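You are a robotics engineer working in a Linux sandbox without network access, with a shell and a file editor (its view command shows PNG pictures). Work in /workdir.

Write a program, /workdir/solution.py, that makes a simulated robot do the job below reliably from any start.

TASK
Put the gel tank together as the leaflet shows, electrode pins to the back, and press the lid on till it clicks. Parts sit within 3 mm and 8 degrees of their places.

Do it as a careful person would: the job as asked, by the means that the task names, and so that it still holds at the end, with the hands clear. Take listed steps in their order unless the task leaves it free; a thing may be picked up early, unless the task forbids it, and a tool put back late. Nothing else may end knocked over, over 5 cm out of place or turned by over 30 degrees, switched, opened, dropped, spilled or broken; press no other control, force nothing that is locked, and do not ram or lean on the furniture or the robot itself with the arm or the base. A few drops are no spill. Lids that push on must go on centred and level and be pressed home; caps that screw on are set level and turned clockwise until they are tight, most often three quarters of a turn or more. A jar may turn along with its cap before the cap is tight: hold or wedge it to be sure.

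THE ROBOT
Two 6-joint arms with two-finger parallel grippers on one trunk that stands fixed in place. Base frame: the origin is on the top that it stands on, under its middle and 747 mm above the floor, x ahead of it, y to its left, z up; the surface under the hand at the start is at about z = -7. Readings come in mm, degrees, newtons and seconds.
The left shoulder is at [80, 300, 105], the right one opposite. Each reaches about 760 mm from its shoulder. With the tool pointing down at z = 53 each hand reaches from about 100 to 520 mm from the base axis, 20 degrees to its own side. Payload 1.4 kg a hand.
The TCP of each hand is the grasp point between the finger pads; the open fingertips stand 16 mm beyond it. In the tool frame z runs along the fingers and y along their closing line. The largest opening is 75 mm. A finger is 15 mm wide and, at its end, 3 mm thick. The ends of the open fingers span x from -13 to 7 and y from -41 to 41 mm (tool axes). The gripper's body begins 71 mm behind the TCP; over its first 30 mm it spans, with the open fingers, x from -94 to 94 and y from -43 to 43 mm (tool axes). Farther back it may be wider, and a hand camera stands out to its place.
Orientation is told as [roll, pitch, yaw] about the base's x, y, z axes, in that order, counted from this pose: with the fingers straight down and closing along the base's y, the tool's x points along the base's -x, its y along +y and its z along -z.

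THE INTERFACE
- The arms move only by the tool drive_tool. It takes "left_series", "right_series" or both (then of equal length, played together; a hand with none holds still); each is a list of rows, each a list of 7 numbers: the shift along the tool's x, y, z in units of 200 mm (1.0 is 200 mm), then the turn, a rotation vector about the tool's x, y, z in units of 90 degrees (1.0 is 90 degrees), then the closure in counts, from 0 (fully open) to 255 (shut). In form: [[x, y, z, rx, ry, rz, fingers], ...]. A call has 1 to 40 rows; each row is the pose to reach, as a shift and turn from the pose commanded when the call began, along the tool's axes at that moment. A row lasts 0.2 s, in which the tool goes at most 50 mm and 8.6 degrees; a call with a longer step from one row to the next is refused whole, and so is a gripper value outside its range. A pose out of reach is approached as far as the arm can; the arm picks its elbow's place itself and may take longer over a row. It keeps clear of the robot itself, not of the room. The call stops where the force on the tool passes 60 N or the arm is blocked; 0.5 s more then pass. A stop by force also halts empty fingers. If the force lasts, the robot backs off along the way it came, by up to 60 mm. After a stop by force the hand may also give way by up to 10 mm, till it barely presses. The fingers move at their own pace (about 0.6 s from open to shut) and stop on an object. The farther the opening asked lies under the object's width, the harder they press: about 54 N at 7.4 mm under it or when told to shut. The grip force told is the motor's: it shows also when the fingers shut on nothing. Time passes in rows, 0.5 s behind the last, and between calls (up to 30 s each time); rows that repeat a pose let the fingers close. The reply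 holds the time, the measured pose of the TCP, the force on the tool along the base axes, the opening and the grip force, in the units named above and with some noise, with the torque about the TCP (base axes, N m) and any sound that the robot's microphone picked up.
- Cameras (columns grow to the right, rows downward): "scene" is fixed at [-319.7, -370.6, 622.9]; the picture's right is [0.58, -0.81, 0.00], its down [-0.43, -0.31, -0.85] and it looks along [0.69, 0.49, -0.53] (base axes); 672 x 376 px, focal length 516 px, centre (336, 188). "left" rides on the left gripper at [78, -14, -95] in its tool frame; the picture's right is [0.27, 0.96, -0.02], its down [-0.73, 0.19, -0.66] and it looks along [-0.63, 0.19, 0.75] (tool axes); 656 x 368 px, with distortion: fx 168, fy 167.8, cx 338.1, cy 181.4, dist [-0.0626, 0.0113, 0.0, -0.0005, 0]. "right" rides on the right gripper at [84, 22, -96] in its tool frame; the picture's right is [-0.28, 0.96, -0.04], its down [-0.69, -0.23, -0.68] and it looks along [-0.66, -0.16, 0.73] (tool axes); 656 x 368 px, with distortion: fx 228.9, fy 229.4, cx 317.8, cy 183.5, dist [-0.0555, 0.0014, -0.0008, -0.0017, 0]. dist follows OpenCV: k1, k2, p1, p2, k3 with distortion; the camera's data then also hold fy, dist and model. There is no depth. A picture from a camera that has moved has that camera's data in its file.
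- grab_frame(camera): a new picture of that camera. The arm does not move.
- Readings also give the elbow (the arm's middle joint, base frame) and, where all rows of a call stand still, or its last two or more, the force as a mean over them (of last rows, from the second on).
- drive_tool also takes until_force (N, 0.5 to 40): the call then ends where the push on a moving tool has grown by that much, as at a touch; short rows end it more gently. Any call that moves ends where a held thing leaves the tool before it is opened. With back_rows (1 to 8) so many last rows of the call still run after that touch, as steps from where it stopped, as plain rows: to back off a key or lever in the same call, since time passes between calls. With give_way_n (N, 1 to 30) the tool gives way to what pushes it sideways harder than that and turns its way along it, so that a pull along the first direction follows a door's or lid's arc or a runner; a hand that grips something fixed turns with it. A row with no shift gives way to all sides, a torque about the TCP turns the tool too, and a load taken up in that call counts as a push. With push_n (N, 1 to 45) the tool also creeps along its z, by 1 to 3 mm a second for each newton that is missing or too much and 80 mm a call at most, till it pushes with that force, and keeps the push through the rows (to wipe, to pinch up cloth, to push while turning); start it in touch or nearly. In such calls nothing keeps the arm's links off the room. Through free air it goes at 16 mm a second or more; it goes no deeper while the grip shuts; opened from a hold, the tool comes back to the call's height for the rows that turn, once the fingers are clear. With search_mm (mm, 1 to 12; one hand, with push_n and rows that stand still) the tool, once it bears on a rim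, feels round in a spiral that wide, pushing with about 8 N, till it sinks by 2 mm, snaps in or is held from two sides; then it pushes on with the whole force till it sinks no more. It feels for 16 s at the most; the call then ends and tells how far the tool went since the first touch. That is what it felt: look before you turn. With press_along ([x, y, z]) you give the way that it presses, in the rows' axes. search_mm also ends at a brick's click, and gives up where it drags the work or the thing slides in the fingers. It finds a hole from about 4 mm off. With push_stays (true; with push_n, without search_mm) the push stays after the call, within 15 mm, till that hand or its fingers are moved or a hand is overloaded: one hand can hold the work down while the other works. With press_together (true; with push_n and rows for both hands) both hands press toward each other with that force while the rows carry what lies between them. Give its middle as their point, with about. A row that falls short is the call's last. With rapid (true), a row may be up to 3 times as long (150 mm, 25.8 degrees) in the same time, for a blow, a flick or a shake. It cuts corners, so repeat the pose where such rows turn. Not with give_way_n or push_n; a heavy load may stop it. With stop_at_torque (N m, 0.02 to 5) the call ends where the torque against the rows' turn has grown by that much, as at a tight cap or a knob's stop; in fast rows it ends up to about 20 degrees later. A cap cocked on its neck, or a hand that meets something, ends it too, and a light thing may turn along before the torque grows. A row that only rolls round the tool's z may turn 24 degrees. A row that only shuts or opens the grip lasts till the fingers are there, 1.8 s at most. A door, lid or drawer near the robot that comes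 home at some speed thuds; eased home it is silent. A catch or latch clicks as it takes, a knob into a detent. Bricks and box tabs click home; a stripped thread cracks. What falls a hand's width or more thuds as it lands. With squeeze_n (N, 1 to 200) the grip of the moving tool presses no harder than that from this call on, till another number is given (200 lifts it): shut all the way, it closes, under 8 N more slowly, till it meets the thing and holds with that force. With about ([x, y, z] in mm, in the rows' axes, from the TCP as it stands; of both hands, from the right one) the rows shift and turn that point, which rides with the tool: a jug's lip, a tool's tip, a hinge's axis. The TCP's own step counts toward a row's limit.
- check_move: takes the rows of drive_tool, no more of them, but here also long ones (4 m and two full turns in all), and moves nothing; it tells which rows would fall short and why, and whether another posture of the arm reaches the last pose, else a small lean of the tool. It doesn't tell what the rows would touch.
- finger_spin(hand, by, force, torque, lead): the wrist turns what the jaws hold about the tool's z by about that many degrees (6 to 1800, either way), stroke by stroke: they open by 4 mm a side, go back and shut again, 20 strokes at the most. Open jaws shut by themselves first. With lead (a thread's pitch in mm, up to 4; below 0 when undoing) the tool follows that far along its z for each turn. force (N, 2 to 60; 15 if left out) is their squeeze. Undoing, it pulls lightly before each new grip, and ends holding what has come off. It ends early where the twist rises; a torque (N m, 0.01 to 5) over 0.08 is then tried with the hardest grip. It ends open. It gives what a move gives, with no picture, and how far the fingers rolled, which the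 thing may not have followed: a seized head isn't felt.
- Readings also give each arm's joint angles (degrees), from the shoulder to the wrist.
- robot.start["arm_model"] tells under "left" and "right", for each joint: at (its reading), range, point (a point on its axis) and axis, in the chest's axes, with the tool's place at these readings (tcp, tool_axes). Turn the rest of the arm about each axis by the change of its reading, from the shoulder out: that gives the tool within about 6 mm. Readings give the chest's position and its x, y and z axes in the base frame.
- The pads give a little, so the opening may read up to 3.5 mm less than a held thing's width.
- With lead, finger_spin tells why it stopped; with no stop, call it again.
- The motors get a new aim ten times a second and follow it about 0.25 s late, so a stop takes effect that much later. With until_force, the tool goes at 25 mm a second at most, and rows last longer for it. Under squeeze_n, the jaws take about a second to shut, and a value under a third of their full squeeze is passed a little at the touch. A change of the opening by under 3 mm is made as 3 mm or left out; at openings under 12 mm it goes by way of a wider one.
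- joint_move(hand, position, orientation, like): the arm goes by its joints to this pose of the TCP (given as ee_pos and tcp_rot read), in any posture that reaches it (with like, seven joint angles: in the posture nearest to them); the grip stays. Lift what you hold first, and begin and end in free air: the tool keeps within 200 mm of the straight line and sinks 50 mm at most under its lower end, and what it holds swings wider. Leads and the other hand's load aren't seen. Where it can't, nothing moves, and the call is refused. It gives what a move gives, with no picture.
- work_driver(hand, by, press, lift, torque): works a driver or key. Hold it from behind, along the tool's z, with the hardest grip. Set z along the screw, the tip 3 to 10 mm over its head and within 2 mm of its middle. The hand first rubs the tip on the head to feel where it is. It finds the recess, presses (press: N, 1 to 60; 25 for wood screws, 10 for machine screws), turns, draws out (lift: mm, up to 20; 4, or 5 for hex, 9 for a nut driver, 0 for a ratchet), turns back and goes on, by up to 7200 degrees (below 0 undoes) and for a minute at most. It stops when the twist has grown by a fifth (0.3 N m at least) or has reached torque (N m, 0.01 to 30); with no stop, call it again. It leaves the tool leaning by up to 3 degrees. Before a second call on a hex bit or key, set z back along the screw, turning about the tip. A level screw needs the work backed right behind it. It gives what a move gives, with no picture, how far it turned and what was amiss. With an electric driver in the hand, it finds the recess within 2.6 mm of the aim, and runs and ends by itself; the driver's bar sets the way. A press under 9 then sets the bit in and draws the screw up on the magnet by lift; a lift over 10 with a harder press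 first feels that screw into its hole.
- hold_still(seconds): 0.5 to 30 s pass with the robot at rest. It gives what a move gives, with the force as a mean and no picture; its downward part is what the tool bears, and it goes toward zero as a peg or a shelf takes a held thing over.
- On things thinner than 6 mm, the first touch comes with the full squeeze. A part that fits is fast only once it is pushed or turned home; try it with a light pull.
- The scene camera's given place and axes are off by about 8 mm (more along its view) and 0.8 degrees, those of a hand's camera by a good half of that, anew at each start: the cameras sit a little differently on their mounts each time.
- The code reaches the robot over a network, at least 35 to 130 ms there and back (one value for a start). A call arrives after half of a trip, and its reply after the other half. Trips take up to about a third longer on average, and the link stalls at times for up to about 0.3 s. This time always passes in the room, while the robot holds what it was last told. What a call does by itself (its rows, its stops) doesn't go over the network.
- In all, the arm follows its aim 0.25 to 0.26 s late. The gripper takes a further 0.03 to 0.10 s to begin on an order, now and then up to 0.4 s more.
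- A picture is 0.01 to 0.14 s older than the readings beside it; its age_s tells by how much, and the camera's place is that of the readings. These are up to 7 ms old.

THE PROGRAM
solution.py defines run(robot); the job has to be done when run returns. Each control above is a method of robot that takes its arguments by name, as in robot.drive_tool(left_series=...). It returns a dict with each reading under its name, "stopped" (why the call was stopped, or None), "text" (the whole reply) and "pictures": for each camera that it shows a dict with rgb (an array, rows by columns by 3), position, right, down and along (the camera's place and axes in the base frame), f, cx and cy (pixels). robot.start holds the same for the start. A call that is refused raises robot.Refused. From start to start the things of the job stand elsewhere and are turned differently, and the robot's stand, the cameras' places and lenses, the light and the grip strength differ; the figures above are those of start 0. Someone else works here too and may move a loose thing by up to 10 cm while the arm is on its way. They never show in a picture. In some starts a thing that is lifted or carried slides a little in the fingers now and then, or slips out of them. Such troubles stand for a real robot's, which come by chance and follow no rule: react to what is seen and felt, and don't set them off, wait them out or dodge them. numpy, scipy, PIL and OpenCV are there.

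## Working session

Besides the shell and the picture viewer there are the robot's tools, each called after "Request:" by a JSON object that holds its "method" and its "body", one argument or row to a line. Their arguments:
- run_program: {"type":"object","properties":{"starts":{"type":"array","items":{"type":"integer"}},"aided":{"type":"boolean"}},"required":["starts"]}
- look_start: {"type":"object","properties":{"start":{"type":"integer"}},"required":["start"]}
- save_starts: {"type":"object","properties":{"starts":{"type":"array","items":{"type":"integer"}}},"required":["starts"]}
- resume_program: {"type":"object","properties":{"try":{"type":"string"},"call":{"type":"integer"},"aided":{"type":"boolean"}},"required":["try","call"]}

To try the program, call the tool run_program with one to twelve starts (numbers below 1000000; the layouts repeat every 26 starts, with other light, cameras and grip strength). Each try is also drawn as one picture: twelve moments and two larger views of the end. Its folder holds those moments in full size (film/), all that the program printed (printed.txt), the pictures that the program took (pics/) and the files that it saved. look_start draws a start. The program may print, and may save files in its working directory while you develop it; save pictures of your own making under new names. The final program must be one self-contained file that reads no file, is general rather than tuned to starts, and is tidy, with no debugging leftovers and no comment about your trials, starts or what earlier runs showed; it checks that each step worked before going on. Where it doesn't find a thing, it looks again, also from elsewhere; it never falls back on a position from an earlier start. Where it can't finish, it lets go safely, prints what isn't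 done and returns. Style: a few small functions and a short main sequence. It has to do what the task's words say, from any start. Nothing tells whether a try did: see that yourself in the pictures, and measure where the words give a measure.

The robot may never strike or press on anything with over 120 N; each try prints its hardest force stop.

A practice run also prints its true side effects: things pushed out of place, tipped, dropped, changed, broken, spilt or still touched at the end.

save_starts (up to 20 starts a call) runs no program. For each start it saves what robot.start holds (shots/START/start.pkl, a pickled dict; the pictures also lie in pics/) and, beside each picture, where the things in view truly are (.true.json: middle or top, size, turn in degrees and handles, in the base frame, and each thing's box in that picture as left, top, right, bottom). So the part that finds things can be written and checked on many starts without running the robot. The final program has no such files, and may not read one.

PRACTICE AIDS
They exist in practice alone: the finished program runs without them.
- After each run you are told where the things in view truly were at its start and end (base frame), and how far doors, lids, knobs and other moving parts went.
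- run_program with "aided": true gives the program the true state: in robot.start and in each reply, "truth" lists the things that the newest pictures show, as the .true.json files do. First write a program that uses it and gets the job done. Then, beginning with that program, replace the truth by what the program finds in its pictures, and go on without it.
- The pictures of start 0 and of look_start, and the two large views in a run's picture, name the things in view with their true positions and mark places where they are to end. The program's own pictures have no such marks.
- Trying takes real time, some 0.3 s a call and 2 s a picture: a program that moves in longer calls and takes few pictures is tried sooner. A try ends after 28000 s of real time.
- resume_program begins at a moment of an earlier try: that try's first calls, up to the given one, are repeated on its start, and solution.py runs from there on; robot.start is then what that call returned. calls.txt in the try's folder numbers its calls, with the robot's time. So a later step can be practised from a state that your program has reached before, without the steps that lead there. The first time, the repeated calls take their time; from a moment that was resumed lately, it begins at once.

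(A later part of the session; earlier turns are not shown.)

```bash
cd /workdir && cat src/1_geometry.py src/6_plan.py; cat nt.sh sm.sh
```

```text
"""Put the gel tank together: electrodes, tray, gates, combs, lid.

Every picture of a hand camera is matched, edge by edge, against models of the kit. A Kalman
filter turns the matches into the places of the parts and the errors of both arms. All poses are
in the kit's frame and at its nominal size: origin on the board under the tank's middle, x to
the right, y to the back, z up; lengths in mm, angles in degrees.
"""
import contextlib
import copy
import functools
import itertools
from collections import namedtuple

import cv2
import numpy as np
from numpy.linalg import inv, norm
from scipy.linalg import block_diag
from scipy.spatial.transform import Rotation

RANDOM = np.random.default_rng(0)
BOTH = (-1, 1)
WIDEST, FINGERTIP = 75, 16


class Trouble(Exception):
    """A step did not work out."""


# ---------------------------------------------------------------- poses

def twist(vector):
    """Poses from shifts and rotation vectors, six numbers each."""
    vector = np.asarray(vector, float)
    poses = np.tile(np.eye(4), vector.shape[:-1] + (1, 1))
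    turns = Rotation.from_rotvec(np.radians(vector[..., 3:]).reshape(-1, 3)).as_matrix()
    poses[..., :3, :3] = turns.reshape(vector.shape[:-1] + (3, 3))
    poses[..., :3, 3] = vector[..., :3]
    return poses


def untwist(poses):
    turns = Rotation.from_matrix(poses[..., :3, :3].reshape(-1, 3, 3)).as_rotvec(degrees=True)
    return np.concatenate([poses[..., :3, 3], turns.reshape(poses.shape[:-2] + (3,))], -1)


def pose(x=0, y=0, z=0, rx=0, ry=0, rz=0):
    return twist(np.stack(np.broadcast_arrays(x, y, z, rx, ry, rz), -1))


def pointing(x, y, z, heading, lean):
    """A tool that points down and leans toward its heading, with its camera behind."""
    return pose(x, y, z, rz=heading) @ pose(ry=180 - np.asarray(lean))


def turned(poses, vectors):
    return vectors @ np.swapaxes(poses[..., :3, :3], -1, -2)


def moved(poses, points):
    return turned(poses, points) + poses[..., None, :3, 3]


def apart(one, other):
    """How far two poses differ, counting a degree as a millimetre."""
    return norm(untwist(inv(one) @ other), axis=-1)


def tilt(poses):
    """The angle between a pose's z axis and the vertical."""
    return np.degrees(np.arccos(np.minimum(abs(poses[..., 2, 2]), 1)))


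def levelled(where):
    """The pose with its steepest axis stood upright, if it is nearly so."""
    axis = where[:3, abs(where[2, :3]).argmax()]
    about, turn = pose(*where[:3, 3]), np.degrees(np.cross(axis * np.sign(axis[2]), [0, 0, 1]))
    return about @ pose(0, 0, 0, *turn) @ inv(about) @ where if norm(turn) < 14 else where


def unit(vectors):
    return vectors / (norm(vectors, axis=-1, keepdims=True) + 1e-9)


def ramp(value, zero, one):
    return np.clip((value - zero) / (one - zero), 0, 1)


def grid(*axes):
    return [mesh.ravel() for mesh in np.meshgrid(*axes, indexing="ij")]


# ---------------------------------------------------------------- shapes

def rectangle(x0, x1, y0, y1, z):
    return [(x0, y0, z), (x1, y0, z), (x1, y1, z), (x0, y1, z)]


def box(half_x, half_y, bottom, top, x=0, y=0):
    """A list of one solid. A solid is convex and given by its two level faces."""
    return [[rectangle(x - half_x, x + half_x, y - half_y, y + half_y, z) for z in (bottom, top)]]


def post(radius, bottom, top, x, y):
    turns = np.radians(np.arange(0, 360, 30))
    return [[[(x + radius * np.cos(a), y + radius * np.sin(a), z) for a in turns]
             for z in (bottom, top)]]


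def fence(half_x, half_y, wall, bottom, top, x=0, y=0):
    """Four walls round an opening of the given size."""
    return [solid for side in BOTH for solid in
            box(wall / 2, half_y + wall, bottom, top, x + side * (half_x + wall / 2), y)
            + box(half_x, wall / 2, bottom, top, x, y + side * (half_y + wall / 2))]


def notched_walls(half_x, notches, x=0, y=0):
    """The two walls of the tray or of a rack."""
    ends = [-half_x] + [notch + side * 3.6 for notch in notches for side in BOTH] + [half_x]
    teeth = [solid for side in BOTH for a, b in zip(ends[::2], ends[1::2])
             for solid in box((b - a) / 2, 1.9, 18, 26, x + (a + b) / 2, y + side * 26)]
    return teeth + box(half_x, 1.9, 0, 18, x, y - 26) + box(half_x, 1.9, 0, 18, x, y + 26)


def faces(solid):
    """The outward planes of a solid: its sides, then its two level faces."""
    first, second = np.array(solid, float)
    sides = unit(np.cross(np.roll(first, -1, 0) - first, second - first))
    normals = np.vstack([sides, [[0, 0, 1]] * 2])
    anchors = np.vstack([first, first[0], second[0]])
    normals *= np.sign((normals * (anchors - np.mean(solid, (0, 1)))).sum(1))[:, None]
    return np.c_[normals, -(normals * anchors).sum(1)]


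def edge_points(solid):
    """Points along a solid's edges, each with the edge's direction and its two faces' normals."""
    first, second = np.array(solid, float)
    normals, count = faces(solid)[:, :3], len(first)
    for i, j in zip(range(count), np.roll(range(count), -1)):
        edges = (first[i], first[j], -2), (second[i], second[j], -1), (first[j], second[j], j)
        for a, b, k in edges:
            steps = int(np.clip(norm(b - a) / 2.2, 1, 120))
            for share in (np.arange(steps) + 0.501) / steps:
                yield a + share * (b - a), unit(b - a), normals[i], normals[k]


class Shape:
    """A rigid thing of convex solids: opaque ones, and unseen ones that only take up room.
    Paint lists points that show a known colour; rounded edges appear inset by the bevel."""

    def __init__(self, opaque, unseen=(), paint=(), bevel=0.25):
        solids = [*opaque, *unseen]
        planes = [faces(solid) for solid in solids]
        self.planes = np.array([np.resize(p, (max(map(len, planes)), 4)) for p in planes])
        self.opaque, self.bevel = self.planes[:len(opaque)], bevel
        self.paint = [(colour, np.array(points, float)) for colour, points in paint]
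        rows = [np.array(list(edge_points(solid))) for solid in solids]
        self.skin, self.corners = np.concatenate(rows)[:, 0], [np.vstack(solid) for solid in solids]
        points, along, one, other = np.concatenate(rows[:len(opaque)]).transpose(1, 0, 2)
        keep = 1 == sum(self.distance(points + 0.05 * (a * one + b * other), self.opaque) < 0
                        for a in BOTH for b in BOTH)
        self.along, self.normals = along[keep], np.stack([one[keep], other[keep]])
        self.sharp = (one * other).sum(1)[keep] < 0.7
        self.points = points[keep] - bevel * self.sharp[:, None] * self.normals.sum(0)

    def distance(self, points, planes=None):
        """About how far each point lies outside the solids; negative inside."""
        planes = self.planes if planes is None else planes
        return (np.inner(points, planes[..., :3]) + planes[..., 3]).max(-1).min(-1)

    def hides(self, points, eye, margin):
        """Which lines of sight pass through the opaque solids, grown by the margin."""
        near, far = (np.inner(p, self.opaque[..., :3]) + self.opaque[..., 3] - margin
                     for p in (points, eye))
        cut = near / (near - far + 1e-12)
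        enter = np.where(near > 0, np.where(far > 0, 2, cut), 0).max(-1)
        leave = np.where((far > 0) & (near <= 0), cut, 1).min(-1)
        return (enter < leave).any(-1)

    def facing(self, eye, index=slice(None)):
        """For each edge point, how many of its two faces look toward the eye."""
        normals = self.normals[:, index]
        return (np.inner(eye, normals) > (normals * self.points[index]).sum(-1)).sum(-2)

    def shows(self, eye, index=slice(None)):
        facing = self.facing(eye, index)
        return (facing == 1) | ((facing == 2) & self.sharp[index])


def gap(one, one_pose, other, other_pose):
    """The least distance between two shapes."""
    between = inv(one_pose) @ other_pose
    return min(one.distance(moved(between, other.skin)).min(),
               other.distance(moved(inv(between), one.skin)).min())


@functools.cache
def hand_shape(opening):
    """The gripper in its tool frame: wedge-shaped fingers, body, heel, wrist and camera."""
    sections = [(-7.6, 8.4, 1.8, 11.4), (-27, 10, 5.9, -16.8), (-55, 11.4, 21.6, -58),
                (-60, 11.4, 21.6, -66)]
    fingers, tips = [], []
    for side in BOTH:
        levels = [rectangle(far, near, side * opening / 2, side * (opening / 2 + thick), z)
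                  for far, near, thick, z in sections]
        fingers += zip(levels, levels[1:])
        tips += box(7, 1.5, 4, FINGERTIP - 1.5, 0, side * (opening / 2 + 1.5))
    body, heel = box(46, max(50, opening / 2 + 23), -110, -66, -34), box(17, 30, -110, -71, -97)
    wrist, camera = box(75, 70, -270, -110, -44), box(27, 45, -135, -78, 88)
    return Shape(fingers + body, unseen=tips + heel + wrist + camera, bevel=0)


# ---------------------------------------------------------------- the kit

TABLE, FLOOR, PLATFORM, RIM, TANK_TOP, PIN_TOP = -8, 8.3, 26, 30, 68, 85
SLOT_X, GATE_NOTCHES, COMB_NOTCHES = 92, (-52, 52), (-26, 0, 26)
GATE_RACK, COMB_RACK = (34, (-18, 18), 175, -60), (48.5, (-33, 0, 33), -270, -30)
HOLDERS = [(175, 85), (-175, -85)]
RACK_NOTCHES = [(x + notch, y) for _, row, x, y in (GATE_RACK, COMB_RACK) for notch in row]
GATE_HANGS, COMB_HANGS = 4.5, 5.5
LEAFLET = pose(y=172, z=TABLE, rx=62)


def kit_shape():
    """The board with its racks and the tank; the table and the leaflet's room are kept clear."""
    solids = box(340, 155, TABLE, 0) + notched_walls(*GATE_RACK) + notched_walls(*COMB_RACK)
    solids += box(68, 47.5, FLOOR, PLATFORM) + fence(61.2, 29.2, 3, PLATFORM, RIM)
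    for side, holder in zip(BOTH, HOLDERS):
        solids += fence(6.1, 28.6, 3.8, 0, 11.8, *holder)
        solids += fence(6.1, 28.6, 3.8, FLOOR, RIM, side * SLOT_X)
        for end in BOTH:
            solids += box(3.2, 13.2, 0, 7, side * 123.7, end * 46.3)
            solids += box(13.2, 3.2, 0, 7, side * 113.7, end * 56.3)
    leaflet = [rectangle(-240, 300, 170, 400, TABLE), rectangle(-240, 300, 323, 400, 280)]
    tank = box(120, 52.5, 0, FLOOR) + fence(115, 47.5, 5, 0, TANK_TOP)
    return Shape(solids, unseen=tank + box(900, 500, -60, TABLE) + [leaflet], bevel=0)


def electrode_shape(colour):
    return Shape(box(5.5, 28, 0, 56) + post(1.9, 56, 76, 0, 18),
                 paint=[(colour, [(0, y, z) for y in (-20, 0, 20) for z in (20, 35, 50)]),
                        ("warm", [(0, 18, z) for z in (63, 66, 69, 72)])])


KIT = kit_shape()
TRAY = Shape(box(60, 27.9, 0, 4.5) + notched_walls(60, sorted(GATE_NOTCHES + COMB_NOTCHES)),
             paint=[("white", [(x, y, z) for x in (-52, -20, 20, 52)
                               for y, z in ((-26, 14), (0, 4), (26, 14))])], bevel=0)
GATE = Shape(box(3, 32, 13.7, 33.7) + box(3, 22.7, 0, 13.7), bevel=0.18)
COMB = Shape(box(3, 32, 12.5, 32.5), unseen=box(1, 21, 0, 12.5),
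             paint=[("warm", [(0, y, z) for y in (-27, -10, 10, 27) for z in (24, 31)]
                     + [(0, y, 6) for y in (-16, -8, 8, 16)])], bevel=0.05)
LID = Shape(box(27.5, 7.3, 12.7, 32.8) + post(9.1, 12.7, 27, -SLOT_X, 18)
            + post(9.1, 12.7, 27, SLOT_X, 18),
            unseen=box(120, 52.5, 7.7, 12.7) + fence(111, 44, 3, 0, 7.7),
            paint=[("blue", [(x, 0, z) for x in (-20, 0, 20) for z in (17, 27)]),
                   ("red", [(SLOT_X + x, 18 + y, 20) for x in (-4, 4) for y in (-4, 4)]),
                   ("black", [(x - SLOT_X, 18 + y, 20) for x in (-4, 4) for y in (-4, 4)])])


# ---------------------------------------------------------------- planning

Leg = namedtuple("Leg", "arm grasp goal")


def strain(arm, part, spots, grips):
    """How awkward each grip of a part is at each spot. It is infinite where out of reach, and
    where heel, wrist or camera would meet the board or the robot."""
    tools = spots[:, None] @ np.array([grasp.pose for grasp in grips])
    slack = np.minimum(arm.slack(tools), arm.slack(pose(z=part.depth + 4) @ tools))
    topples = (part.shape is GATE) & (spots[:, 2, 3:] == 0)
    cost = (tilt(tools) / 30) ** 2 + 3 * np.exp(-abs(slack) / 4) + 5 * topples
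    bulk = np.insert(np.vstack(hand_shape(WIDEST).corners[-3:]), 3, 1, axis=1).T
    ahead = arm.bench.kit_pose(arm.belief.mean)[0] @ tools @ bulk
    usable = (slack > 0) & ((tools[..., 2, :] @ bulk).min(-1) > 2) & (ahead.min(-1) > 85)
    return np.where(usable, cost + [1.5 + grasp.cost / 2 for grasp in grips], np.inf)


def jaw_opening(bench, part, tool, width, least=1.5):
    """How wide the jaws may stand round a part without touching anything else, if at all."""
    def room(opening):
        return bench.room(hand_shape(opening), bench.hand(tool), part)

    *openings, shut = (round(min(width * bench.size() + spare, WIDEST)) for spare in (18, 12, 7, 0))
    if room(shut) < least - 0.5:
        return None
    return next((opening for opening, margin in zip(openings, (4, 3, least))
                 if room(opening) > margin), None)


def rests(part):
    """Places where a part can wait for another grip: upright, on the side that it lies on, or in
    a rack, which rights a fallen gate or comb even if it comes in aslant."""
    x, y, turn = grid(range(-270, 271, 60), (-110, 40, 110), range(0, 360, 15))
    spots, up = pose(x, y, rz=turn), part.pose()[2, :3]
    side = pose(0, 0, 0, *np.cross(90 * np.trunc(up / abs(up).max()), [0, 0, 1]))
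    skin = moved(side, part.shape.skin)
    fallen = spots @ pose(*-skin[:, :2].mean(0), -skin[:, 2].min()) @ side if tilt(side) else []
    racked = [notch @ pose(z=14, rz=turn) @ pose(ry=slant) @ pose(z=-14) for notch in part.racks
              for turn in part.turns for slant in ((0, -13, 13) if tilt(side) else [0])]
    return np.array([*racked, *([] if part.shape is COMB else spots), *fallen])


def is_free(bench, part, spot):
    """Whether a part can be set down at a resting place without touching anything."""
    notches = [notch for notch in part.racks if norm((notch - spot)[:3, 3]) < 5]
    return all(bench.room(part.shape, pose(z=3) @ where, part) > 0
               for where in notches or pose(*grid((-5, 5), (-5, 5))) @ spot)


def cheapest_route(costs, goals):
    """Up to four carries, each as (from, to, grip), that lead from spot 0 to one of the goals."""
    ahead = [np.where(np.isin(np.arange(len(costs)), goals), 0, np.inf)]
    for _ in range(4):
        ahead.append(np.minimum(ahead[-1], (costs + (costs + ahead[-1][:, None]).min(0)).min(1)))
    if np.isinf(ahead.pop()[0]):
        return []
    route, here = [], 0
    while here not in goals:
        totals = costs[here] + costs + ahead.pop()[:, None]
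        there, grip = np.unravel_index(totals.argmin(), costs.shape)
        route.append((here, there, grip))
        here = there
    return route


def plan(bench, part, seat, least=1.5):
    """The legs of the easiest way to a seat, with regrips where one grip won't do. The fingers
    keep the least distance from other things; they may graze them to save a held part a regrip,
    or if there is no other way."""
    seats = seat @ pose(rz=part.turns)
    spots = np.array([levelled(part.pose()), *seats, *rests(part)])
    grips = list(itertools.product(bench.arms, part.grasps))
    costs = np.hstack([strain(arm, part, spots, part.grasps) for arm in bench.arms])
    if part.arm:
        grips.append((part.arm, Grasp(inv(part.in_hand()), part.width, 0)))
        costs = np.hstack([costs, strain(part.arm, part, spots, grips[-1][1:])])
        costs[0, :-1], costs[0, -1] = np.inf, 1

    @functools.cache
    def is_open(spot):
        return spot <= len(seats) or is_free(bench, part, spots[spot])

    @functools.cache
    def is_clear(spot, grip):
        tool, width, _ = grips[grip][1]
        if part.arm and grip == len(grips) - 1:
            return spot == 0 or jaw_opening(bench, part, spots[spot] @ tool, width, -abs(least))
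        return jaw_opening(bench, part, spots[spot] @ tool, width, least)

    while route := cheapest_route(costs, range(1, 1 + len(seats))):
        blocked = [(spot, grip) for *ends, grip in route for spot in ends
                   if not (is_open(spot) and is_clear(spot, grip))]
        if not blocked:
            return [Leg(*grips[grip], spots[there]) for _, there, grip in route]
        for spot, grip in blocked:
            costs[spot, grip if is_open(spot) else slice(None)] = np.inf
    if least > 0:
        return plan(bench, part, seat, -least)
    raise Trouble(f"no grip brings the {part.name} to its place")


#!/bin/bash
awk -v a=$2 -v b=$3 '$1+0>=a && $1+0<=b && $1 ~ /^[0-9]+$/' runs/$1/notes.txt | sed -E 's/(red|black) electrode/\1/; s/ +/ /g; s/\[ /[/g; s/array//g; s/np.float64//g; s/0{6,}1//g' | cut -c1-${4:-170}
#!/bin/bash
# summary of a run number
for d in runs/$1_*; do echo "== ${d#runs/} $(tail -n +1 $d/printed.txt | grep -v '^real' | tr '\n' ';' | cut -c1-${2:-300})"; done; python3 hs.py $1
```

```bash
cd /workdir && ls -d runs/037* && grep -n -E "down|stuck|TROUBLE|placed|plan|inspect" runs/037_start190/notes.txt | head -40 | cut -c1-260; cat dev.py
```

```text
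runs/037_start153
runs/037_start154
runs/037_start164
runs/037_start167
runs/037_start168
runs/037_start170
runs/037_start172
runs/037_start173
runs/037_start181
runs/037_start190
runs/037_start193
runs/037_start207
34: 60 plan [('right', 11, 0, array([92.0,  0.0]))] red electrode sc 0 at [-153.6  -86.0    0.2   -0.2   -0.3  169.0] op 74.9 F [-0.4 -1.6 -1.9]
46: 85 down 19 creep red electrode sc 0.55 at [ 0.4  0.3 19.4 -0.2 -0.2 -0.2] op 9.7 F [-0.1  0.7 -0.6] hand [ 0.0 -0.6 -0.3  0.0 -0.5  0.7]
47: 86 down 11 creep red electrode sc 0.55 at [ 0.3  0.5 11.8 -0.1 -0.1 -0.1] op 9.7 F [-2.2 -0.4 -2.0] hand [ 0.0 -0.6 -0.3  0.0 -0.5  0.7]
48: 87 down 3 creep red electrode sc 0.55 at [ 0.1  0.7  4.2 -0.0 -0.0 -0.2] op 9.7 F [-0.9 -0.8 -0.2] hand [ 0.0 -0.6 -0.3  0.0 -0.5  0.7]
49: 88 down -3 creep red electrode sc 0.55 at [ 0.3 -0.3  0.3 -0.1 -0.1 -0.1] op 9.7 F [-3.7 -2.3 -0.1] hand [ 0.0 -0.6 -0.3  0.0 -0.5  0.7]
51:101 inspect 0.56 [-0.3 -0.2 -0.7 -0.3  0.1 -0.1]
52:101 placed red electrode sc 0.7 at [ 0.0 -0.2 -0.8 -0.1  0.1  0.0] op 74.9 F [-2.3 -1.4 -1.9]
53:101 plan [('right', 56, 10, array([-92.0,   0.0]))] black electrode sc 0 at [191.7  85.1  -0.9   1.7  -0.7 179.3] op 74.9 F [-2.3 -1.4 -1.9]
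66:128 down 19 creep black electrode sc 0.65 at [-0.8  0.3 17.9  0.2  0.0 -0.0] op 52.6 F [3.0 2.8 0.2] hand [-0.4 -0.5 -0.0  0.2 -0.7  0.7]
67:129 down 11 creep black electrode sc 0.65 at [-0.7  0.4  8.0  0.0  0.0 -0.0] op 52.6 F [ 0.5  1.7 -0.5] hand [-0.4 -0.5 -0.0  0.2 -0.7  0.7]
68:130 down 3 creep black electrode sc 0.65 at [-0.8  0.3  6.5  0.2  0.2 -0.1] op 52.6 F [-1.8 -0.9  0.9] hand [-0.4 -0.5 -0.0  0.2 -0.7  0.7]
69:131 down -3 creep black electrode sc 0.65 at [-0.8  0.9  5.5  0.5  0.6 -0.0] op 52.6 F [0.5 0.8 3.8] hand [-0.4 -0.5 -0.0  0.2 -0.7  0.7]
70:132 down -3 steady black electrode sc 0.65 at [-1.5  0.9  5.4  0.4  0.7 -0.2] op 52.6 F [2.1 1.2 2.0] hand [-0.4 -0.5 -0.0  0.2 -0.7  0.7]
71:132 stuck 5 (0, 0)
76:141 down 2 creep black electrode sc 0.68 at [-0.4  0.8  7.1 -0.0  0.1 -0.2] op 52.6 F [-1.1  0.2 -0.7] hand [-0.4 -0.5 -0.2  0.3 -0.9  0.8]
77:142 down -3 creep black electrode sc 0.68 at [-0.7  1.0  6.5  0.2  0.5 -0.1] op 52.6 F [5.4 5.3 4.6] hand [-0.4 -0.5 -0.2  0.3 -0.9  0.8]
78:143 down -3 steady black electrode sc 0.68 at [-1.0  0.2  5.6  0.2  0.6 -0.4] op 52.6 F [-0.3 -0.5  1.5] hand [-0.4 -0.5 -0.2  0.3 -0.9  0.8]
79:143 stuck 6 (0, 0)
84:152 down 3 creep black electrode sc 0.69 at [-1.8 -0.8  7.3  0.2  0.7  0.1] op 52.6 F [0.5 1.3 3.3] hand [-0.5 -0.5 -0.2  0.4 -1.2  0.9]
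85:153 down -3 creep black electrode sc 0.69 at [-1.6 -0.7  5.9  0.5  1.1 -0.1] op 52.6 F [-1.3 -0.6  2.4] hand [-0.5 -0.5 -0.2  0.4 -1.2  0.9]
86:154 down -3 steady black electrode sc 0.69 at [-1.4 -0.4  5.6  0.5  0.9 -0.4] op 52.6 F [-0.2  0.8  1.0] hand [-0.5 -0.5 -0.2  0.4 -1.2  0.9]
87:154 stuck 6 (0, 2)
92:163 down 3 creep black electrode sc 0.67 at [-1.8  2.2  7.4  0.5  0.6 -0.3] op 52.6 F [1.3 2.3 1.9] hand [-0.5 -0.5 -0.1  0.5 -1.5  1.0]
93:164 down -3 creep black electrode sc 0.67 at [-1.9  2.4  6.8  0.6  0.7 -0.3] op 52.6 F [4.5 4.7 5.3] hand [-0.5 -0.5 -0.1  0.5 -1.5  1.0]
94:165 down -3 steady black electrode sc 0.67 at [-1.6  1.6  6.1  0.8  0.7 -0.4] op 52.6 F [-1.8 -1.4  2.0] hand [-0.5 -0.5 -0.1  0.5 -1.5  1.0]
95:165 stuck 6 (0, -2)
100:174 down 3 creep black electrode sc 0.71 at [-3.6  1.2  8.0  0.5  0.9  0.1] op 52.6 F [0.0 2.2 3.4] hand [-0.6 -0.6 -0.1  0.6 -1.8  1.1]
101:175 down -3 creep black electrode sc 0.71 at [-3.6  1.4  6.8  0.6  1.0 -0.1] op 52.6 F [2.7 4.5 4.8] hand [-0.6 -0.6 -0.1  0.6 -1.8  1.1]
102:176 down -3 steady black electrode sc 0.71 at [-3.2  1.4  6.2  0.7  1.0 -0.6] op 52.6 F [-1.3  0.9  2.8] hand [-0.6 -0.6 -0.1  0.6 -1.8  1.1]
103:176 stuck 6 (1.5, 0)
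108:185 down 3 creep black electrode sc 0.68 at [ 0.7  1.6  6.7  0.3  0.1 -0.0] op 52.6 F [-6.2 -5.7 -2.8] hand [-0.6 -0.6 -0.1  0.6 -2.1  1.2]
109:186 down -3 creep black electrode sc 0.68 at [ 0.2  1.5  6.5  0.4  0.2 -0.0] op 52.6 F [3.6 4.4 4.0] hand [-0.6 -0.6 -0.1  0.6 -2.1  1.2]
110:187 down -3 steady black electrode sc 0.68 at [ 0.0  1.6  5.5  0.4  0.6 -0.2] op 52.6 F [-1.7 -1.7  0.7] hand [-0.6 -0.6 -0.1  0.6 -2.1  1.2]
111:187 stuck 5 (-1.5, 0)
116:196 down 2 creep black electrode sc 0.68 at [ 0.2 -3.9  7.6 -0.5  0.3  0.1] op 52.6 F [ 0.8  1.5 -1.2] hand [-0.5 -0.6 -0.1  0.7 -2.5  1.3]
117:197 down -3 creep black electrode sc 0.68 at [ 0.1 -3.5  7.0 -0.5  0.5  0.2] op 52.6 F [2.2 4.1 3.2] hand [-0.5 -0.6 -0.1  0.7 -2.5  1.3]
118:198 down -3 steady black electrode sc 0.68 at [ 0.1 -2.8  6.7 -0.2  0.5  0.2] op 52.6 F [-2.1 -0.6 -0.4] hand [-0.5 -0.6 -0.1  0.7 -2.5  1.3]
119:198 stuck 7 (0, 4)
124:207 down 4 creep black electrode sc 0.7 at [-1.0  2.6  6.9  0.6  0.4 -0.0] op 52.6 F [2.6 2.6 1.3] hand [-0.5 -0.6 -0.1  0.7 -2.4  1.3]
125:208 down -3 creep black electrode sc 0.7 at [-1.4  3.1  6.0  0.9  0.7 -0.0] op 52.6 F [3.4 3.1 5.2] hand [-0.5 -0.6 -0.1  0.7 -2.4  1.3]


import pickle as _pickle, time as _time
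class _Rec:
    def __init__(s, robot): s._r = robot; s.start = robot.start; s.Refused = robot.Refused; s.log = []
    def __getattr__(s, name):
        def call(**kw):
            r = getattr(s._r, name)(**kw)
            keep = dict(r)
            if r.get('pictures'):
                keep['pictures'] = {c: {k: v for k, v in p.items() if k != 'rgb'} for c, p in r['pictures'].items()}
            s.log.append((name, kw, keep)); return r
        return call
_run = run
np.set_printoptions(precision=1, suppress=True, linewidth=200, floatmode='fixed')
_LINES = []
def note(tag, part=None, goal=None):
    s = '%3d %s' % (len(REC.log), tag)
    last = next((r for n, k, r in REC.log[::-1] if n != 'grab_frame'), REC.start)
    if part is not None and part.anchor is not None:
        w = part.pose(); s += ' %s sc %s at %s' % (part.name, part.score and round(part.score, 2), untwist(w if goal is None else inv(goal) @ w))
        name = next(k for n, k, r in REC.log[::-1] if n == 'drive_tool'); name = 'left' if 'left_series' in name else 'right'
        s += ' op %.1f F %s' % (last[name + '_opening'], np.array(last.get(name + '_mean force', last[name + '_wrist_force'])))
        if part.arm: s += ' hand %s' % part.belief.mean[part.span]
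    _LINES.append(s)
def run(robot):
    global REC
    REC = _Rec(robot); t = _time.time()
    try: _run(REC)
    except Trouble as e: print('TROUBLE', e)
    finally:
        _pickle.dump((robot.start, REC.log), open('log.pkl', 'wb'))
        open('notes.txt', 'w').write('\n'.join(_LINES) + '\n')
        print('real %.0f cpu %.0f' % (_time.time() - t, _time.process_time()))
```

```bash
cd /workdir && cat t40.py; for d in runs/037_*; do echo "== $d"; grep -E "plan.* lid|down.* lid|stuck" $d/notes.txt | awk '/plan.* lid/{f=1} f' | sed -E 's/ +/ /g; s/\[ /[/g; s/array//g' | cut -c1-140 | head -9; done 2>&1 | head -120
```

```text
"""when did the tank move relative to the board (aided dev runs)"""
import sys,pickle,numpy as np
for run in sys.argv[1:]:
    start,log=pickle.load(open(run+'/log.pkl','rb'))[:2]; last=None; out=[]
    for i,(n,k,r) in enumerate(log):
        t=r.get('truth')
        if not t or n!='grab_frame': continue
        t=t['things'] if isinstance(t,dict) else t
        x=[a for a in t if a['name']=='gel tank']
        if not x: continue
        v=np.array([*x[0]['centre'],x[0]['yaw'],x[0]['tilt']])
        if last is None or abs((v-last)*[1,1,1,1,2]).max()>1.5: out.append(f'{i+1}:{v.astype(int).tolist()}'); last=v
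    print(run[5:],' '.join(out[:12]))
== runs/037_start153
466 plan [('right', 55, 20, ([0.0, 0.0]))] lid sc 0 at [286.7 7.3 -0.0 -2.0 1.3 -90.3] op 74.7 F [-1.0 2.1 -1.1]
492 down 19 creep lid sc 0.69 at [0.3 0.3 16.4 -0.4 -0.1 0.1] op 55.8 F [2.5 2.2 -0.9] hand [0.0 0.1 -0.1 0.3 0.2 -0.2]
493 down 11 creep lid sc 0.69 at [-0.2 1.0 10.1 -0.2 0.0 0.0] op 55.8 F [2.3 2.3 -1.6] hand [0.0 0.1 -0.1 0.3 0.2 -0.2]
494 down 3 creep lid sc 0.69 at [0.0 0.8 2.5 -0.1 0.1 0.1] op 55.8 F [2.7 2.7 0.5] hand [0.0 0.1 -0.1 0.3 0.2 -0.2]
495 down -3 creep lid sc 0.69 at [-0.5 -0.5 2.3 0.0 0.5 0.2] op 55.8 F [1.3 1.1 2.5] hand [0.0 0.1 -0.1 0.3 0.2 -0.2]
== runs/037_start154
402 plan [('right', 55, 15, ([0.0, 0.0]))] lid sc 0 at [288.1 8.3 -0.1 -0.6 0.6 -94.0] op 75.1 F [-3.6 1.7 -2.0]
430 down 19 creep lid sc 0.77 at [0.0 -0.2 18.4 0.1 -0.1 0.0] op 54.0 F [1.8 1.5 0.2] hand [0.4 0.2 -0.1 0.5 0.5 0.1]
431 down 11 creep lid sc 0.77 at [0.3 0.8 9.2 -0.0 -0.2 -0.1] op 54.0 F [2.0 1.3 -0.6] hand [0.4 0.2 -0.1 0.5 0.5 0.1]
432 down 3 creep lid sc 0.77 at [-0.1 -0.2 1.9 -0.2 -0.1 -0.1] op 54.0 F [-0.8 -2.0 -3.1] hand [0.4 0.2 -0.1 0.5 0.5 0.1]
433 down -3 creep lid sc 0.77 at [-0.6 -0.7 1.8 -0.1 0.1 0.1] op 54.0 F [3.5 2.5 1.2] hand [0.4 0.2 -0.1 0.5 0.5 0.1]
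== runs/037_start164
401 plan [('right', 55, 10, ([0.0, 0.0]))] lid sc 0 at [292.3 2.3 -0.6 -1.3 1.0 -89.0] op 74.5 F [0.6 -0.1 -0.3]
426 down 19 creep lid sc 0.75 at [0.5 0.4 19.5 -0.2 -0.1 -0.1] op 52.9 F [-1.6 -1.7 -2.6] hand [-0.1 0.1 -0.1 -0.1 -0.3 -0.1]
427 down 11 creep lid sc 0.75 at [0.4 -0.4 11.2 -0.2 -0.1 -0.0] op 52.9 F [2.7 2.5 0.4] hand [-0.1 0.1 -0.1 -0.1 -0.3 -0.1]
428 down 3 creep lid sc 0.75 at [0.3 -0.4 2.3 -0.2 -0.1 -0.1] op 52.9 F [-0.8 -0.6 -2.8] hand [-0.1 0.1 -0.1 -0.1 -0.3 -0.1]
429 down -3 creep lid sc 0.75 at [-0.2 -0.6 0.2 -0.2 0.0 -0.1] op 52.9 F [1.3 1.2 2.1] hand [-0.1 0.1 -0.1 -0.1 -0.3 -0.1]
== runs/037_start167
390 plan [('right', 55, 10, ([0.0, 0.0]))] lid sc 0 at [380.7 58.8 -2.5 3.0 3.9 62.0] op 74.7 F [5.0 6.1 2.6]
413 down 19 creep lid sc 0.79 at [-0.1 -1.1 18.7 -0.3 -0.2 0.1] op 51.3 F [-1.8 -1.1 -2.4] hand [-0.4 0.2 0.3 -1.3 -0.1 0.3]
414 down 11 creep lid sc 0.79 at [-0.6 -1.7 10.9 -0.2 -0.1 0.1] op 51.3 F [3.2 2.9 0.7] hand [-0.4 0.2 0.3 -1.3 -0.1 0.3]
415 down 3 creep lid sc 0.79 at [-0.5 -1.1 2.3 -0.2 -0.1 0.0] op 51.3 F [1.1 0.2 -1.1] hand [-0.4 0.2 0.3 -1.3 -0.1 0.3]
416 down -3 creep lid sc 0.79 at [-1.1 -0.1 1.4 0.2 0.3 0.0] op 51.3 F [1.0 0.1 1.5] hand [-0.4 0.2 0.3 -1.3 -0.1 0.3]
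== runs/037_start168
388 plan [('right', 55, 0, ([270.0, -110.0])), ('right', 55, 10, ([0.0, 0.0]))] lid sc 0 at [346.9 -8.1 -2.0 6.7 6.3 98.2] op 74.9 F [-1.0 -
415 down 19 creep lid sc 0.8 at [-0.1 0.0 19.1 -0.0 -0.3 0.1] op 55.4 F [0.9 -0.6 -1.1] hand [0.1 -0.5 -0.4 -1.8 -1.5 -0.3]
416 down 11 creep lid sc 0.8 at [1.0 -0.0 10.4 0.0 -0.1 0.0] op 55.4 F [-1.6 0.2 -1.4] hand [0.1 -0.5 -0.4 -1.8 -1.5 -0.3]
417 down 3 creep lid sc 0.8 at [-0.0 -0.2 2.0 -0.2 -0.2 0.0] op 55.4 F [0.2 0.0 -2.0] hand [0.1 -0.5 -0.4 -1.8 -1.5 -0.3]
418 down -3 creep lid sc 0.8 at [-0.4 -0.7 1.7 -0.1 -0.1 0.0] op 55.4 F [0.4 -1.5 3.7] hand [0.1 -0.5 -0.4 -1.8 -1.5 -0.3]
431 plan [('right', 55, 10, ([0.0, 0.0]))] lid sc 0.83 at [268.3 -110.9 0.0 -0.7 0.1 -105.1] op 73.4 F [-1.0 1.4 -2.0]
458 down 19 creep lid sc 0.64 at [-0.4 0.7 19.0 0.0 0.1 -0.1] op 55.4 F [2.6 1.2 -1.2] hand [-0.1 0.3 -0.0 0.1 1.3 0.6]
459 down 11 creep lid sc 0.64 at [-1.0 0.0 12.5 0.1 0.1 -0.0] op 55.4 F [-3.3 -1.8 -4.5] hand [-0.1 0.3 -0.0 0.1 1.3 0.6]
460 down 3 creep lid sc 0.64 at [0.2 0.2 5.6 0.1 0.0 -0.2] op 55.4 F [-0.9 -1.0 -2.1] hand [-0.1 0.3 -0.0 0.1 1.3 0.6]
== runs/037_start170
417 plan [('right', 55, 0, ([270.0, 40.0])), ('right', 55, 5, ([0.0, 0.0]))] lid sc 0 at [334.3 44.5 -0.2 -0.0 -0.3 123.8] op 74.9 F [-0.4 0
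444 down 19 creep lid sc 0.69 at [1.0 -0.2 20.3 -0.1 -0.1 0.0] op 55.1 F [3.2 -1.2 -2.1] hand [1.0 -0.7 -0.3 -0.4 -1.3 -0.2]
445 down 11 creep lid sc 0.69 at [1.2 -0.0 10.9 -0.1 -0.2 0.0] op 55.1 F [-4.5 -0.5 -3.9] hand [1.0 -0.7 -0.3 -0.4 -1.3 -0.2]
446 down 3 creep lid sc 0.69 at [0.8 0.0 3.8 -0.1 -0.2 0.0] op 55.1 F [-1.9 0.0 -3.5] hand [1.0 -0.7 -0.3 -0.4 -1.3 -0.2]
447 down -3 creep lid sc 0.69 at [-0.8 0.4 1.8 -0.1 0.2 0.0] op 55.1 F [0.1 -0.3 -0.5] hand [1.0 -0.7 -0.3 -0.4 -1.3 -0.2]
460 plan [('right', 55, 5, ([0.0, 0.0]))] lid sc 0.83 at [270.1 40.1 -0.5 -0.6 0.3 -90.3] op 74.9 F [1.3 -0.6 0.5]
487 plan [('right', 14, 5, ([0.0, 0.0]))] lid sc 0.75 at [231.4 48.9 9.4 -8.4 0.4 -78.6] op 74.9 F [-0.5 0.5 -1.7]
514 down 19 creep lid sc 0.61 at [-0.5 0.9 20.3 0.0 0.0 0.0] op 15.6 F [-0.6 0.8 -2.4] hand [0.2 0.1 -0.4 -1.7 -1.1 0.1]
515 down 11 creep lid sc 0.61 at [-0.0 0.4 11.4 0.0 -0.1 0.0] op 15.6 F [-0.9 -0.9 -3.3] hand [0.2 0.1 -0.4 -1.7 -1.1 0.1]
== runs/037_start172
441 plan [('right', 55, 5, ([0.0, 0.0]))] lid sc 0 at [288.4 9.6 -0.3 0.1 -0.1 -93.1] op 75.0 F [-6.1 -4.1 -3.6]
468 down 19 creep lid sc 0.86 at [-0.6 0.3 20.0 0.1 0.0 0.1] op 51.2 F [0.5 1.3 -1.0] hand [0.7 0.2 6.3 0.1 -1.4 0.2]
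469 down 11 creep lid sc 0.86 at [-0.5 -1.0 8.7 -0.2 -0.2 0.1] op 51.2 F [-1.8 -1.9 -2.0] hand [0.7 0.2 6.3 0.1 -1.4 0.2]
470 down 3 creep lid sc 0.86 at [-0.2 -0.8 1.5 -0.2 -0.2 0.0] op 51.2 F [-0.2 -0.6 -0.3] hand [0.7 0.2 6.3 0.1 -1.4 0.2]
471 down -3 creep lid sc 0.86 at [-0.1 -1.3 1.1 -0.2 0.1 0.0] op 51.2 F [-3.7 -2.7 -1.3] hand [0.7 0.2 6.3 0.1 -1.4 0.2]
== runs/037_start173
427 plan [('right', 55, 10, ([0.0, 0.0]))] lid sc 0 at [315.7 -2.8 -0.8 -1.2 -0.6 84.9] op 74.5 F [4.4 -5.6 2.6]
449 down 19 creep lid sc 0.76 at [0.8 -0.5 15.3 -0.4 -0.4 0.1] op 52.0 F [2.1 1.5 -0.5] hand [-0.2 0.1 0.3 0.0 -0.4 0.1]
450 down 11 creep lid sc 0.76 at [1.0 -0.4 5.0 -0.5 -0.6 0.1] op 52.0 F [2.3 2.7 -0.5] hand [-0.2 0.1 0.3 0.0 -0.4 0.1]
451 down 3 creep lid sc 0.76 at [0.3 0.1 1.1 -0.1 -0.1 0.1] op 52.0 F [2.3 2.4 1.0] hand [-0.2 0.1 0.3 0.0 -0.4 0.1]
452 down -3 creep lid sc 0.76 at [-0.3 0.6 0.1 0.2 0.0 0.2] op 52.0 F [2.3 2.5 2.2] hand [-0.2 0.1 0.3 0.0 -0.4 0.1]
== runs/037_start181
455 plan [('right', 55, 20, ([0.0, 0.0]))] lid sc 0 at [301.7 -15.1 -1.0 0.3 -0.7 -90.4] op 74.5 F [-2.5 2.1 -2.0]
483 down 19 creep lid sc 0.68 at [-0.1 0.6 17.6 -0.0 0.2 -0.1] op 52.9 F [0.0 0.3 -2.4] hand [-0.0 -0.2 -0.2 0.3 1.2 0.1]
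484 down 11 creep lid sc 0.68 at [0.2 0.2 8.5 -0.1 0.1 -0.2] op 52.9 F [-1.3 -1.0 -2.1] hand [-0.0 -0.2 -0.2 0.3 1.2 0.1]
485 down 3 creep lid sc 0.68 at [0.0 -0.4 2.0 -0.2 0.2 -0.0] op 52.9 F [2.0 2.1 0.0] hand [-0.0 -0.2 -0.2 0.3 1.2 0.1]
486 down -3 creep lid sc 0.68 at [-0.4 -0.4 1.5 0.1 0.5 0.0] op 52.9 F [0.1 -0.1 0.2] hand [-0.0 -0.2 -0.2 0.3 1.2 0.1]
== runs/037_start190
852 plan [('right', 55, 10, ([0.0, 0.0]))] lid sc 0 at [290.7 2.3 0.5 -1.6 0.1 -89.1] op 74.9 F [-1.8 -0.5 -1.5]
877 down 19 creep lid sc 0.76 at [-0.0 -0.3 19.4 0.1 -0.1 -0.0] op 52.9 F [-0.1 -0.2 0.0] hand [0.1 -0.0 0.5 0.2 -0.9 -0.1]
878 down 11 creep lid sc 0.76 at [2.5 -0.4 18.3 0.6 -0.4 -0.0] op 52.9 F [0.6 1.2 2.4] hand [0.1 -0.0 0.5 0.2 -0.9 -0.1]
879 down 11 steady lid sc 0.76 at [3.4 -0.8 18.0 0.6 -0.5 0.2] op 52.9 F [0.2 1.1 2.8] hand [0.1 -0.0 0.5 0.2 -0.9 -0.1]
879 stuck 18 (0, 0)
884 down 15 creep lid sc 0.77 at [2.2 -0.1 18.7 0.2 -0.3 -0.1] op 52.9 F [1.5 0.8 2.1] hand [0.1 -0.0 0.5 0.2 -1.1 -0.1]
885 down 7 creep lid sc 0.77 at [3.3 0.0 18.2 1.0 -0.3 -0.0] op 52.9 F [0.3 0.7 4.2] hand [0.1 -0.0 0.5 0.2 -1.1 -0.1]
886 down 7 steady lid sc 0.77 at [3.8 -0.0 17.7 1.2 -0.4 0.1] op 52.9 F [0.2 -0.2 4.1] hand [0.1 -0.0 0.5 0.2 -1.1 -0.1]
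886 stuck 18 (0, 0)
== runs/037_start193
377 plan [('right', 55, 10, ([0.0, 0.0]))] lid sc 0 at [380.9 59.2 -3.5 3.4 3.9 62.1] op 74.8 F [-2.7 -1.0 -1.2]
400 down 19 creep lid sc 0.75 at [-0.1 0.4 20.0 -0.0 -0.2 -0.2] op 51.6 F [1.0 1.1 -0.7] hand [0.0 0.2 0.2 -1.5 0.0 0.3]
401 down 11 creep lid sc 0.75 at [0.6 -0.7 9.1 -0.4 -0.4 -0.1] op 51.6 F [-3.8 -2.4 -4.8] hand [0.0 0.2 0.2 -1.5 0.0 0.3]
402 down 3 creep lid sc 0.75 at [-0.0 -0.0 2.7 -0.1 -0.2 -0.1] op 51.6 F [0.8 0.4 -1.5] hand [0.0 0.2 0.2 -1.5 0.0 0.3]
403 down -3 creep lid sc 0.75 at [-0.1 1.1 1.5 0.2 -0.0 -0.1] op 51.6 F [0.0 2.2 2.2] hand [0.0 0.2 0.2 -1.5 0.0 0.3]
== runs/037_start207
458 plan [('right', 55, 20, ([0.0, 0.0]))] lid sc 0 at [301.9 -15.1 -1.1 1.3 -1.4 -90.4] op 75.0 F [-2.5 1.4 -0.7]
484 down 19 creep lid sc 0.73 at [1.2 -0.3 18.1 -0.1 -0.2 -0.1] op 53.0 F [2.3 2.4 -0.4] hand [1.6 0.0 4.6 0.1 2.3 0.5]
485 down 11 creep lid sc 0.73 at [0.6 -0.2 10.7 -0.2 -0.2 -0.2] op 53.0 F [0.0 0.2 -2.0] hand [1.6 0.0 4.6 0.1 2.3 0.5]
486 down 3 creep lid sc 0.73 at [0.1 0.7 5.1 0.1 0.1 -0.2] op 53.0 F [1.8 0.6 -1.4] hand [1.6 0.0 4.6 0.1 2.3 0.5]
487 down -3 creep lid sc 0.73 at [-0.1 -0.5 3.9 0.2 0.5 -0.1] op 53.0 F [0.1 -0.3 -0.9] hand [1.6 0.0 4.6 0.1 2.3 0.5]
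```

```bash
cd /workdir && for d in runs/03[5-7]_*; do [ -f $d/notes.txt ] || continue; o=$(awk '/plan.* tray/{f=1} /placed tray/{f=0} f' $d/notes.txt | grep -E "down|stuck" ); if echo "$o" | grep -q stuck; then echo "== $d"; echo "$o" | sed -E 's/ +/ /g; s/\[ /[/g; s/array//g; s/ tray sc [0-9.]+//; s/op .* F/F/' | cut -c1-100 | head -14; fi; done
```

```text
== runs/037_start172
174 down 1 creep at [0.2 -0.3 3.8 -0.1 0.0 -0.1] F [2.2 -1.9 0.3] hand [-0.0 2.1 0.9 9.3 -0.2 -1.2]
175 down 1 steady at [-0.1 0.4 3.2 0.1 0.0 0.1] F [-0.3 1.2 0.5] hand [-0.0 2.1 0.9 9.3 -0.2 -1.2]
176 down -3 creep at [0.1 0.3 3.2 0.2 -0.2 0.0] F [2.2 -2.1 3.4] hand [-0.0 2.1 0.9 9.3 -0.2 -1.2]
177 down -3 steady at [0.1 -0.0 3.4 0.4 -0.2 0.2] F [-3.8 5.5 -0.6] hand [-0.0 2.1 0.9 9.3 -0.2 -1.2
177 stuck 3 (0, 0)
186 down 0 creep at [2.3 1.6 5.7 0.4 -0.4 -0.1] F [1.1 -1.6 2.4] hand [-0.1 2.1 1.1 9.2 -0.1 -1.2]
187 down 0 steady at [2.1 0.9 5.3 0.3 -0.7 0.0] F [-1.4 0.9 -0.5] hand [-0.1 2.1 1.1 9.2 -0.1 -1.2]
187 stuck 4 (0, 0)
192 down 1 creep at [-0.4 1.2 5.1 0.6 -0.2 0.1] F [-2.9 1.7 0.3] hand [-0.1 2.1 1.1 9.1 -0.1 -1.3]
193 down 1 steady at [-0.3 1.8 4.9 0.6 -0.1 0.1] F [-2.0 3.0 -0.7] hand [-0.1 2.1 1.1 9.1 -0.1 -1.3]
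193 stuck 4 (0, 2)
202 down 1 creep at [-0.2 0.8 2.7 0.2 0.0 -0.0] F [0.4 -1.4 0.6] hand [-0.1 2.0 1.2 8.9 0.0 -1.3]
203 down -3 creep at [-0.0 0.7 2.8 0.5 -0.3 0.0] F [1.9 -1.3 2.0] hand [-0.1 2.0 1.2 8.9 0.0 -1.3]
204 down -3 steady at [0.5 0.4 2.6 0.6 -0.3 -0.0] F [-1.3 2.1 0.2] hand [-0.1 2.0 1.2 8.9 0.0 -1.3]
== runs/037_start190
242 down 1 creep at [1.4 2.7 7.8 0.7 -0.5 0.2] F [6.0 -6.5 5.0] hand [2.5 -0.2 6.5 -0.1 -1.5 -0.8]
243 down 1 steady at [2.9 1.9 7.4 0.9 -0.9 -0.0] F [1.8 -2.7 3.2] hand [2.5 -0.2 6.5 -0.1 -1.5 -0.8]
243 stuck 4 (0, 0)
250 down 1 creep at [-1.1 -0.3 3.2 0.0 0.1 0.1] F [2.4 -2.6 2.0] hand [2.5 -0.2 6.6 -0.2 -1.7 -0.8]
251 down -3 creep at [-0.3 -0.3 2.6 0.3 -0.3 0.1] F [2.8 -2.7 3.4] hand [2.5 -0.2 6.6 -0.2 -1.7 -0.8
252 down -3 steady at [0.2 -0.3 2.2 0.4 -0.5 0.2] F [1.8 -2.4 3.6] hand [2.5 -0.2 6.6 -0.2 -1.7 -0.8
287 down 1 creep at [-0.1 0.4 7.8 0.2 -0.0 -0.2] F [1.3 1.0 3.5] hand [0.1 -0.4 -0.2 0.7 0.1 -0.3]
288 down 1 steady at [0.8 0.5 7.6 0.7 0.0 -0.2] F [-0.7 -0.4 1.2] hand [0.1 -0.4 -0.2 0.7 0.1 -0.3]
288 stuck 4 (0, 0)
291 down 1 creep at [0.3 0.5 7.9 0.4 0.1 -0.0] F [2.3 2.0 4.3] hand [0.1 -0.4 -0.3 0.7 0.1 -0.3]
292 down 1 steady at [1.0 0.6 7.6 0.5 -0.2 -0.0] F [0.2 0.6 2.1] hand [0.1 -0.4 -0.3 0.7 0.1 -0.3]
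292 stuck 4 (0, 0)
301 down 1 creep at [0.0 0.5 8.1 0.5 0.5 -0.0] F [-1.2 -0.2 1.9] hand [0.2 -0.4 -0.3 0.8 0.1 -0.3]
302 down 1 steady at [0.5 1.0 7.6 0.8 0.1 -0.1] F [-1.4 -0.5 0.9] hand [0.2 -0.4 -0.3 0.8 0.1 -0.3]
```

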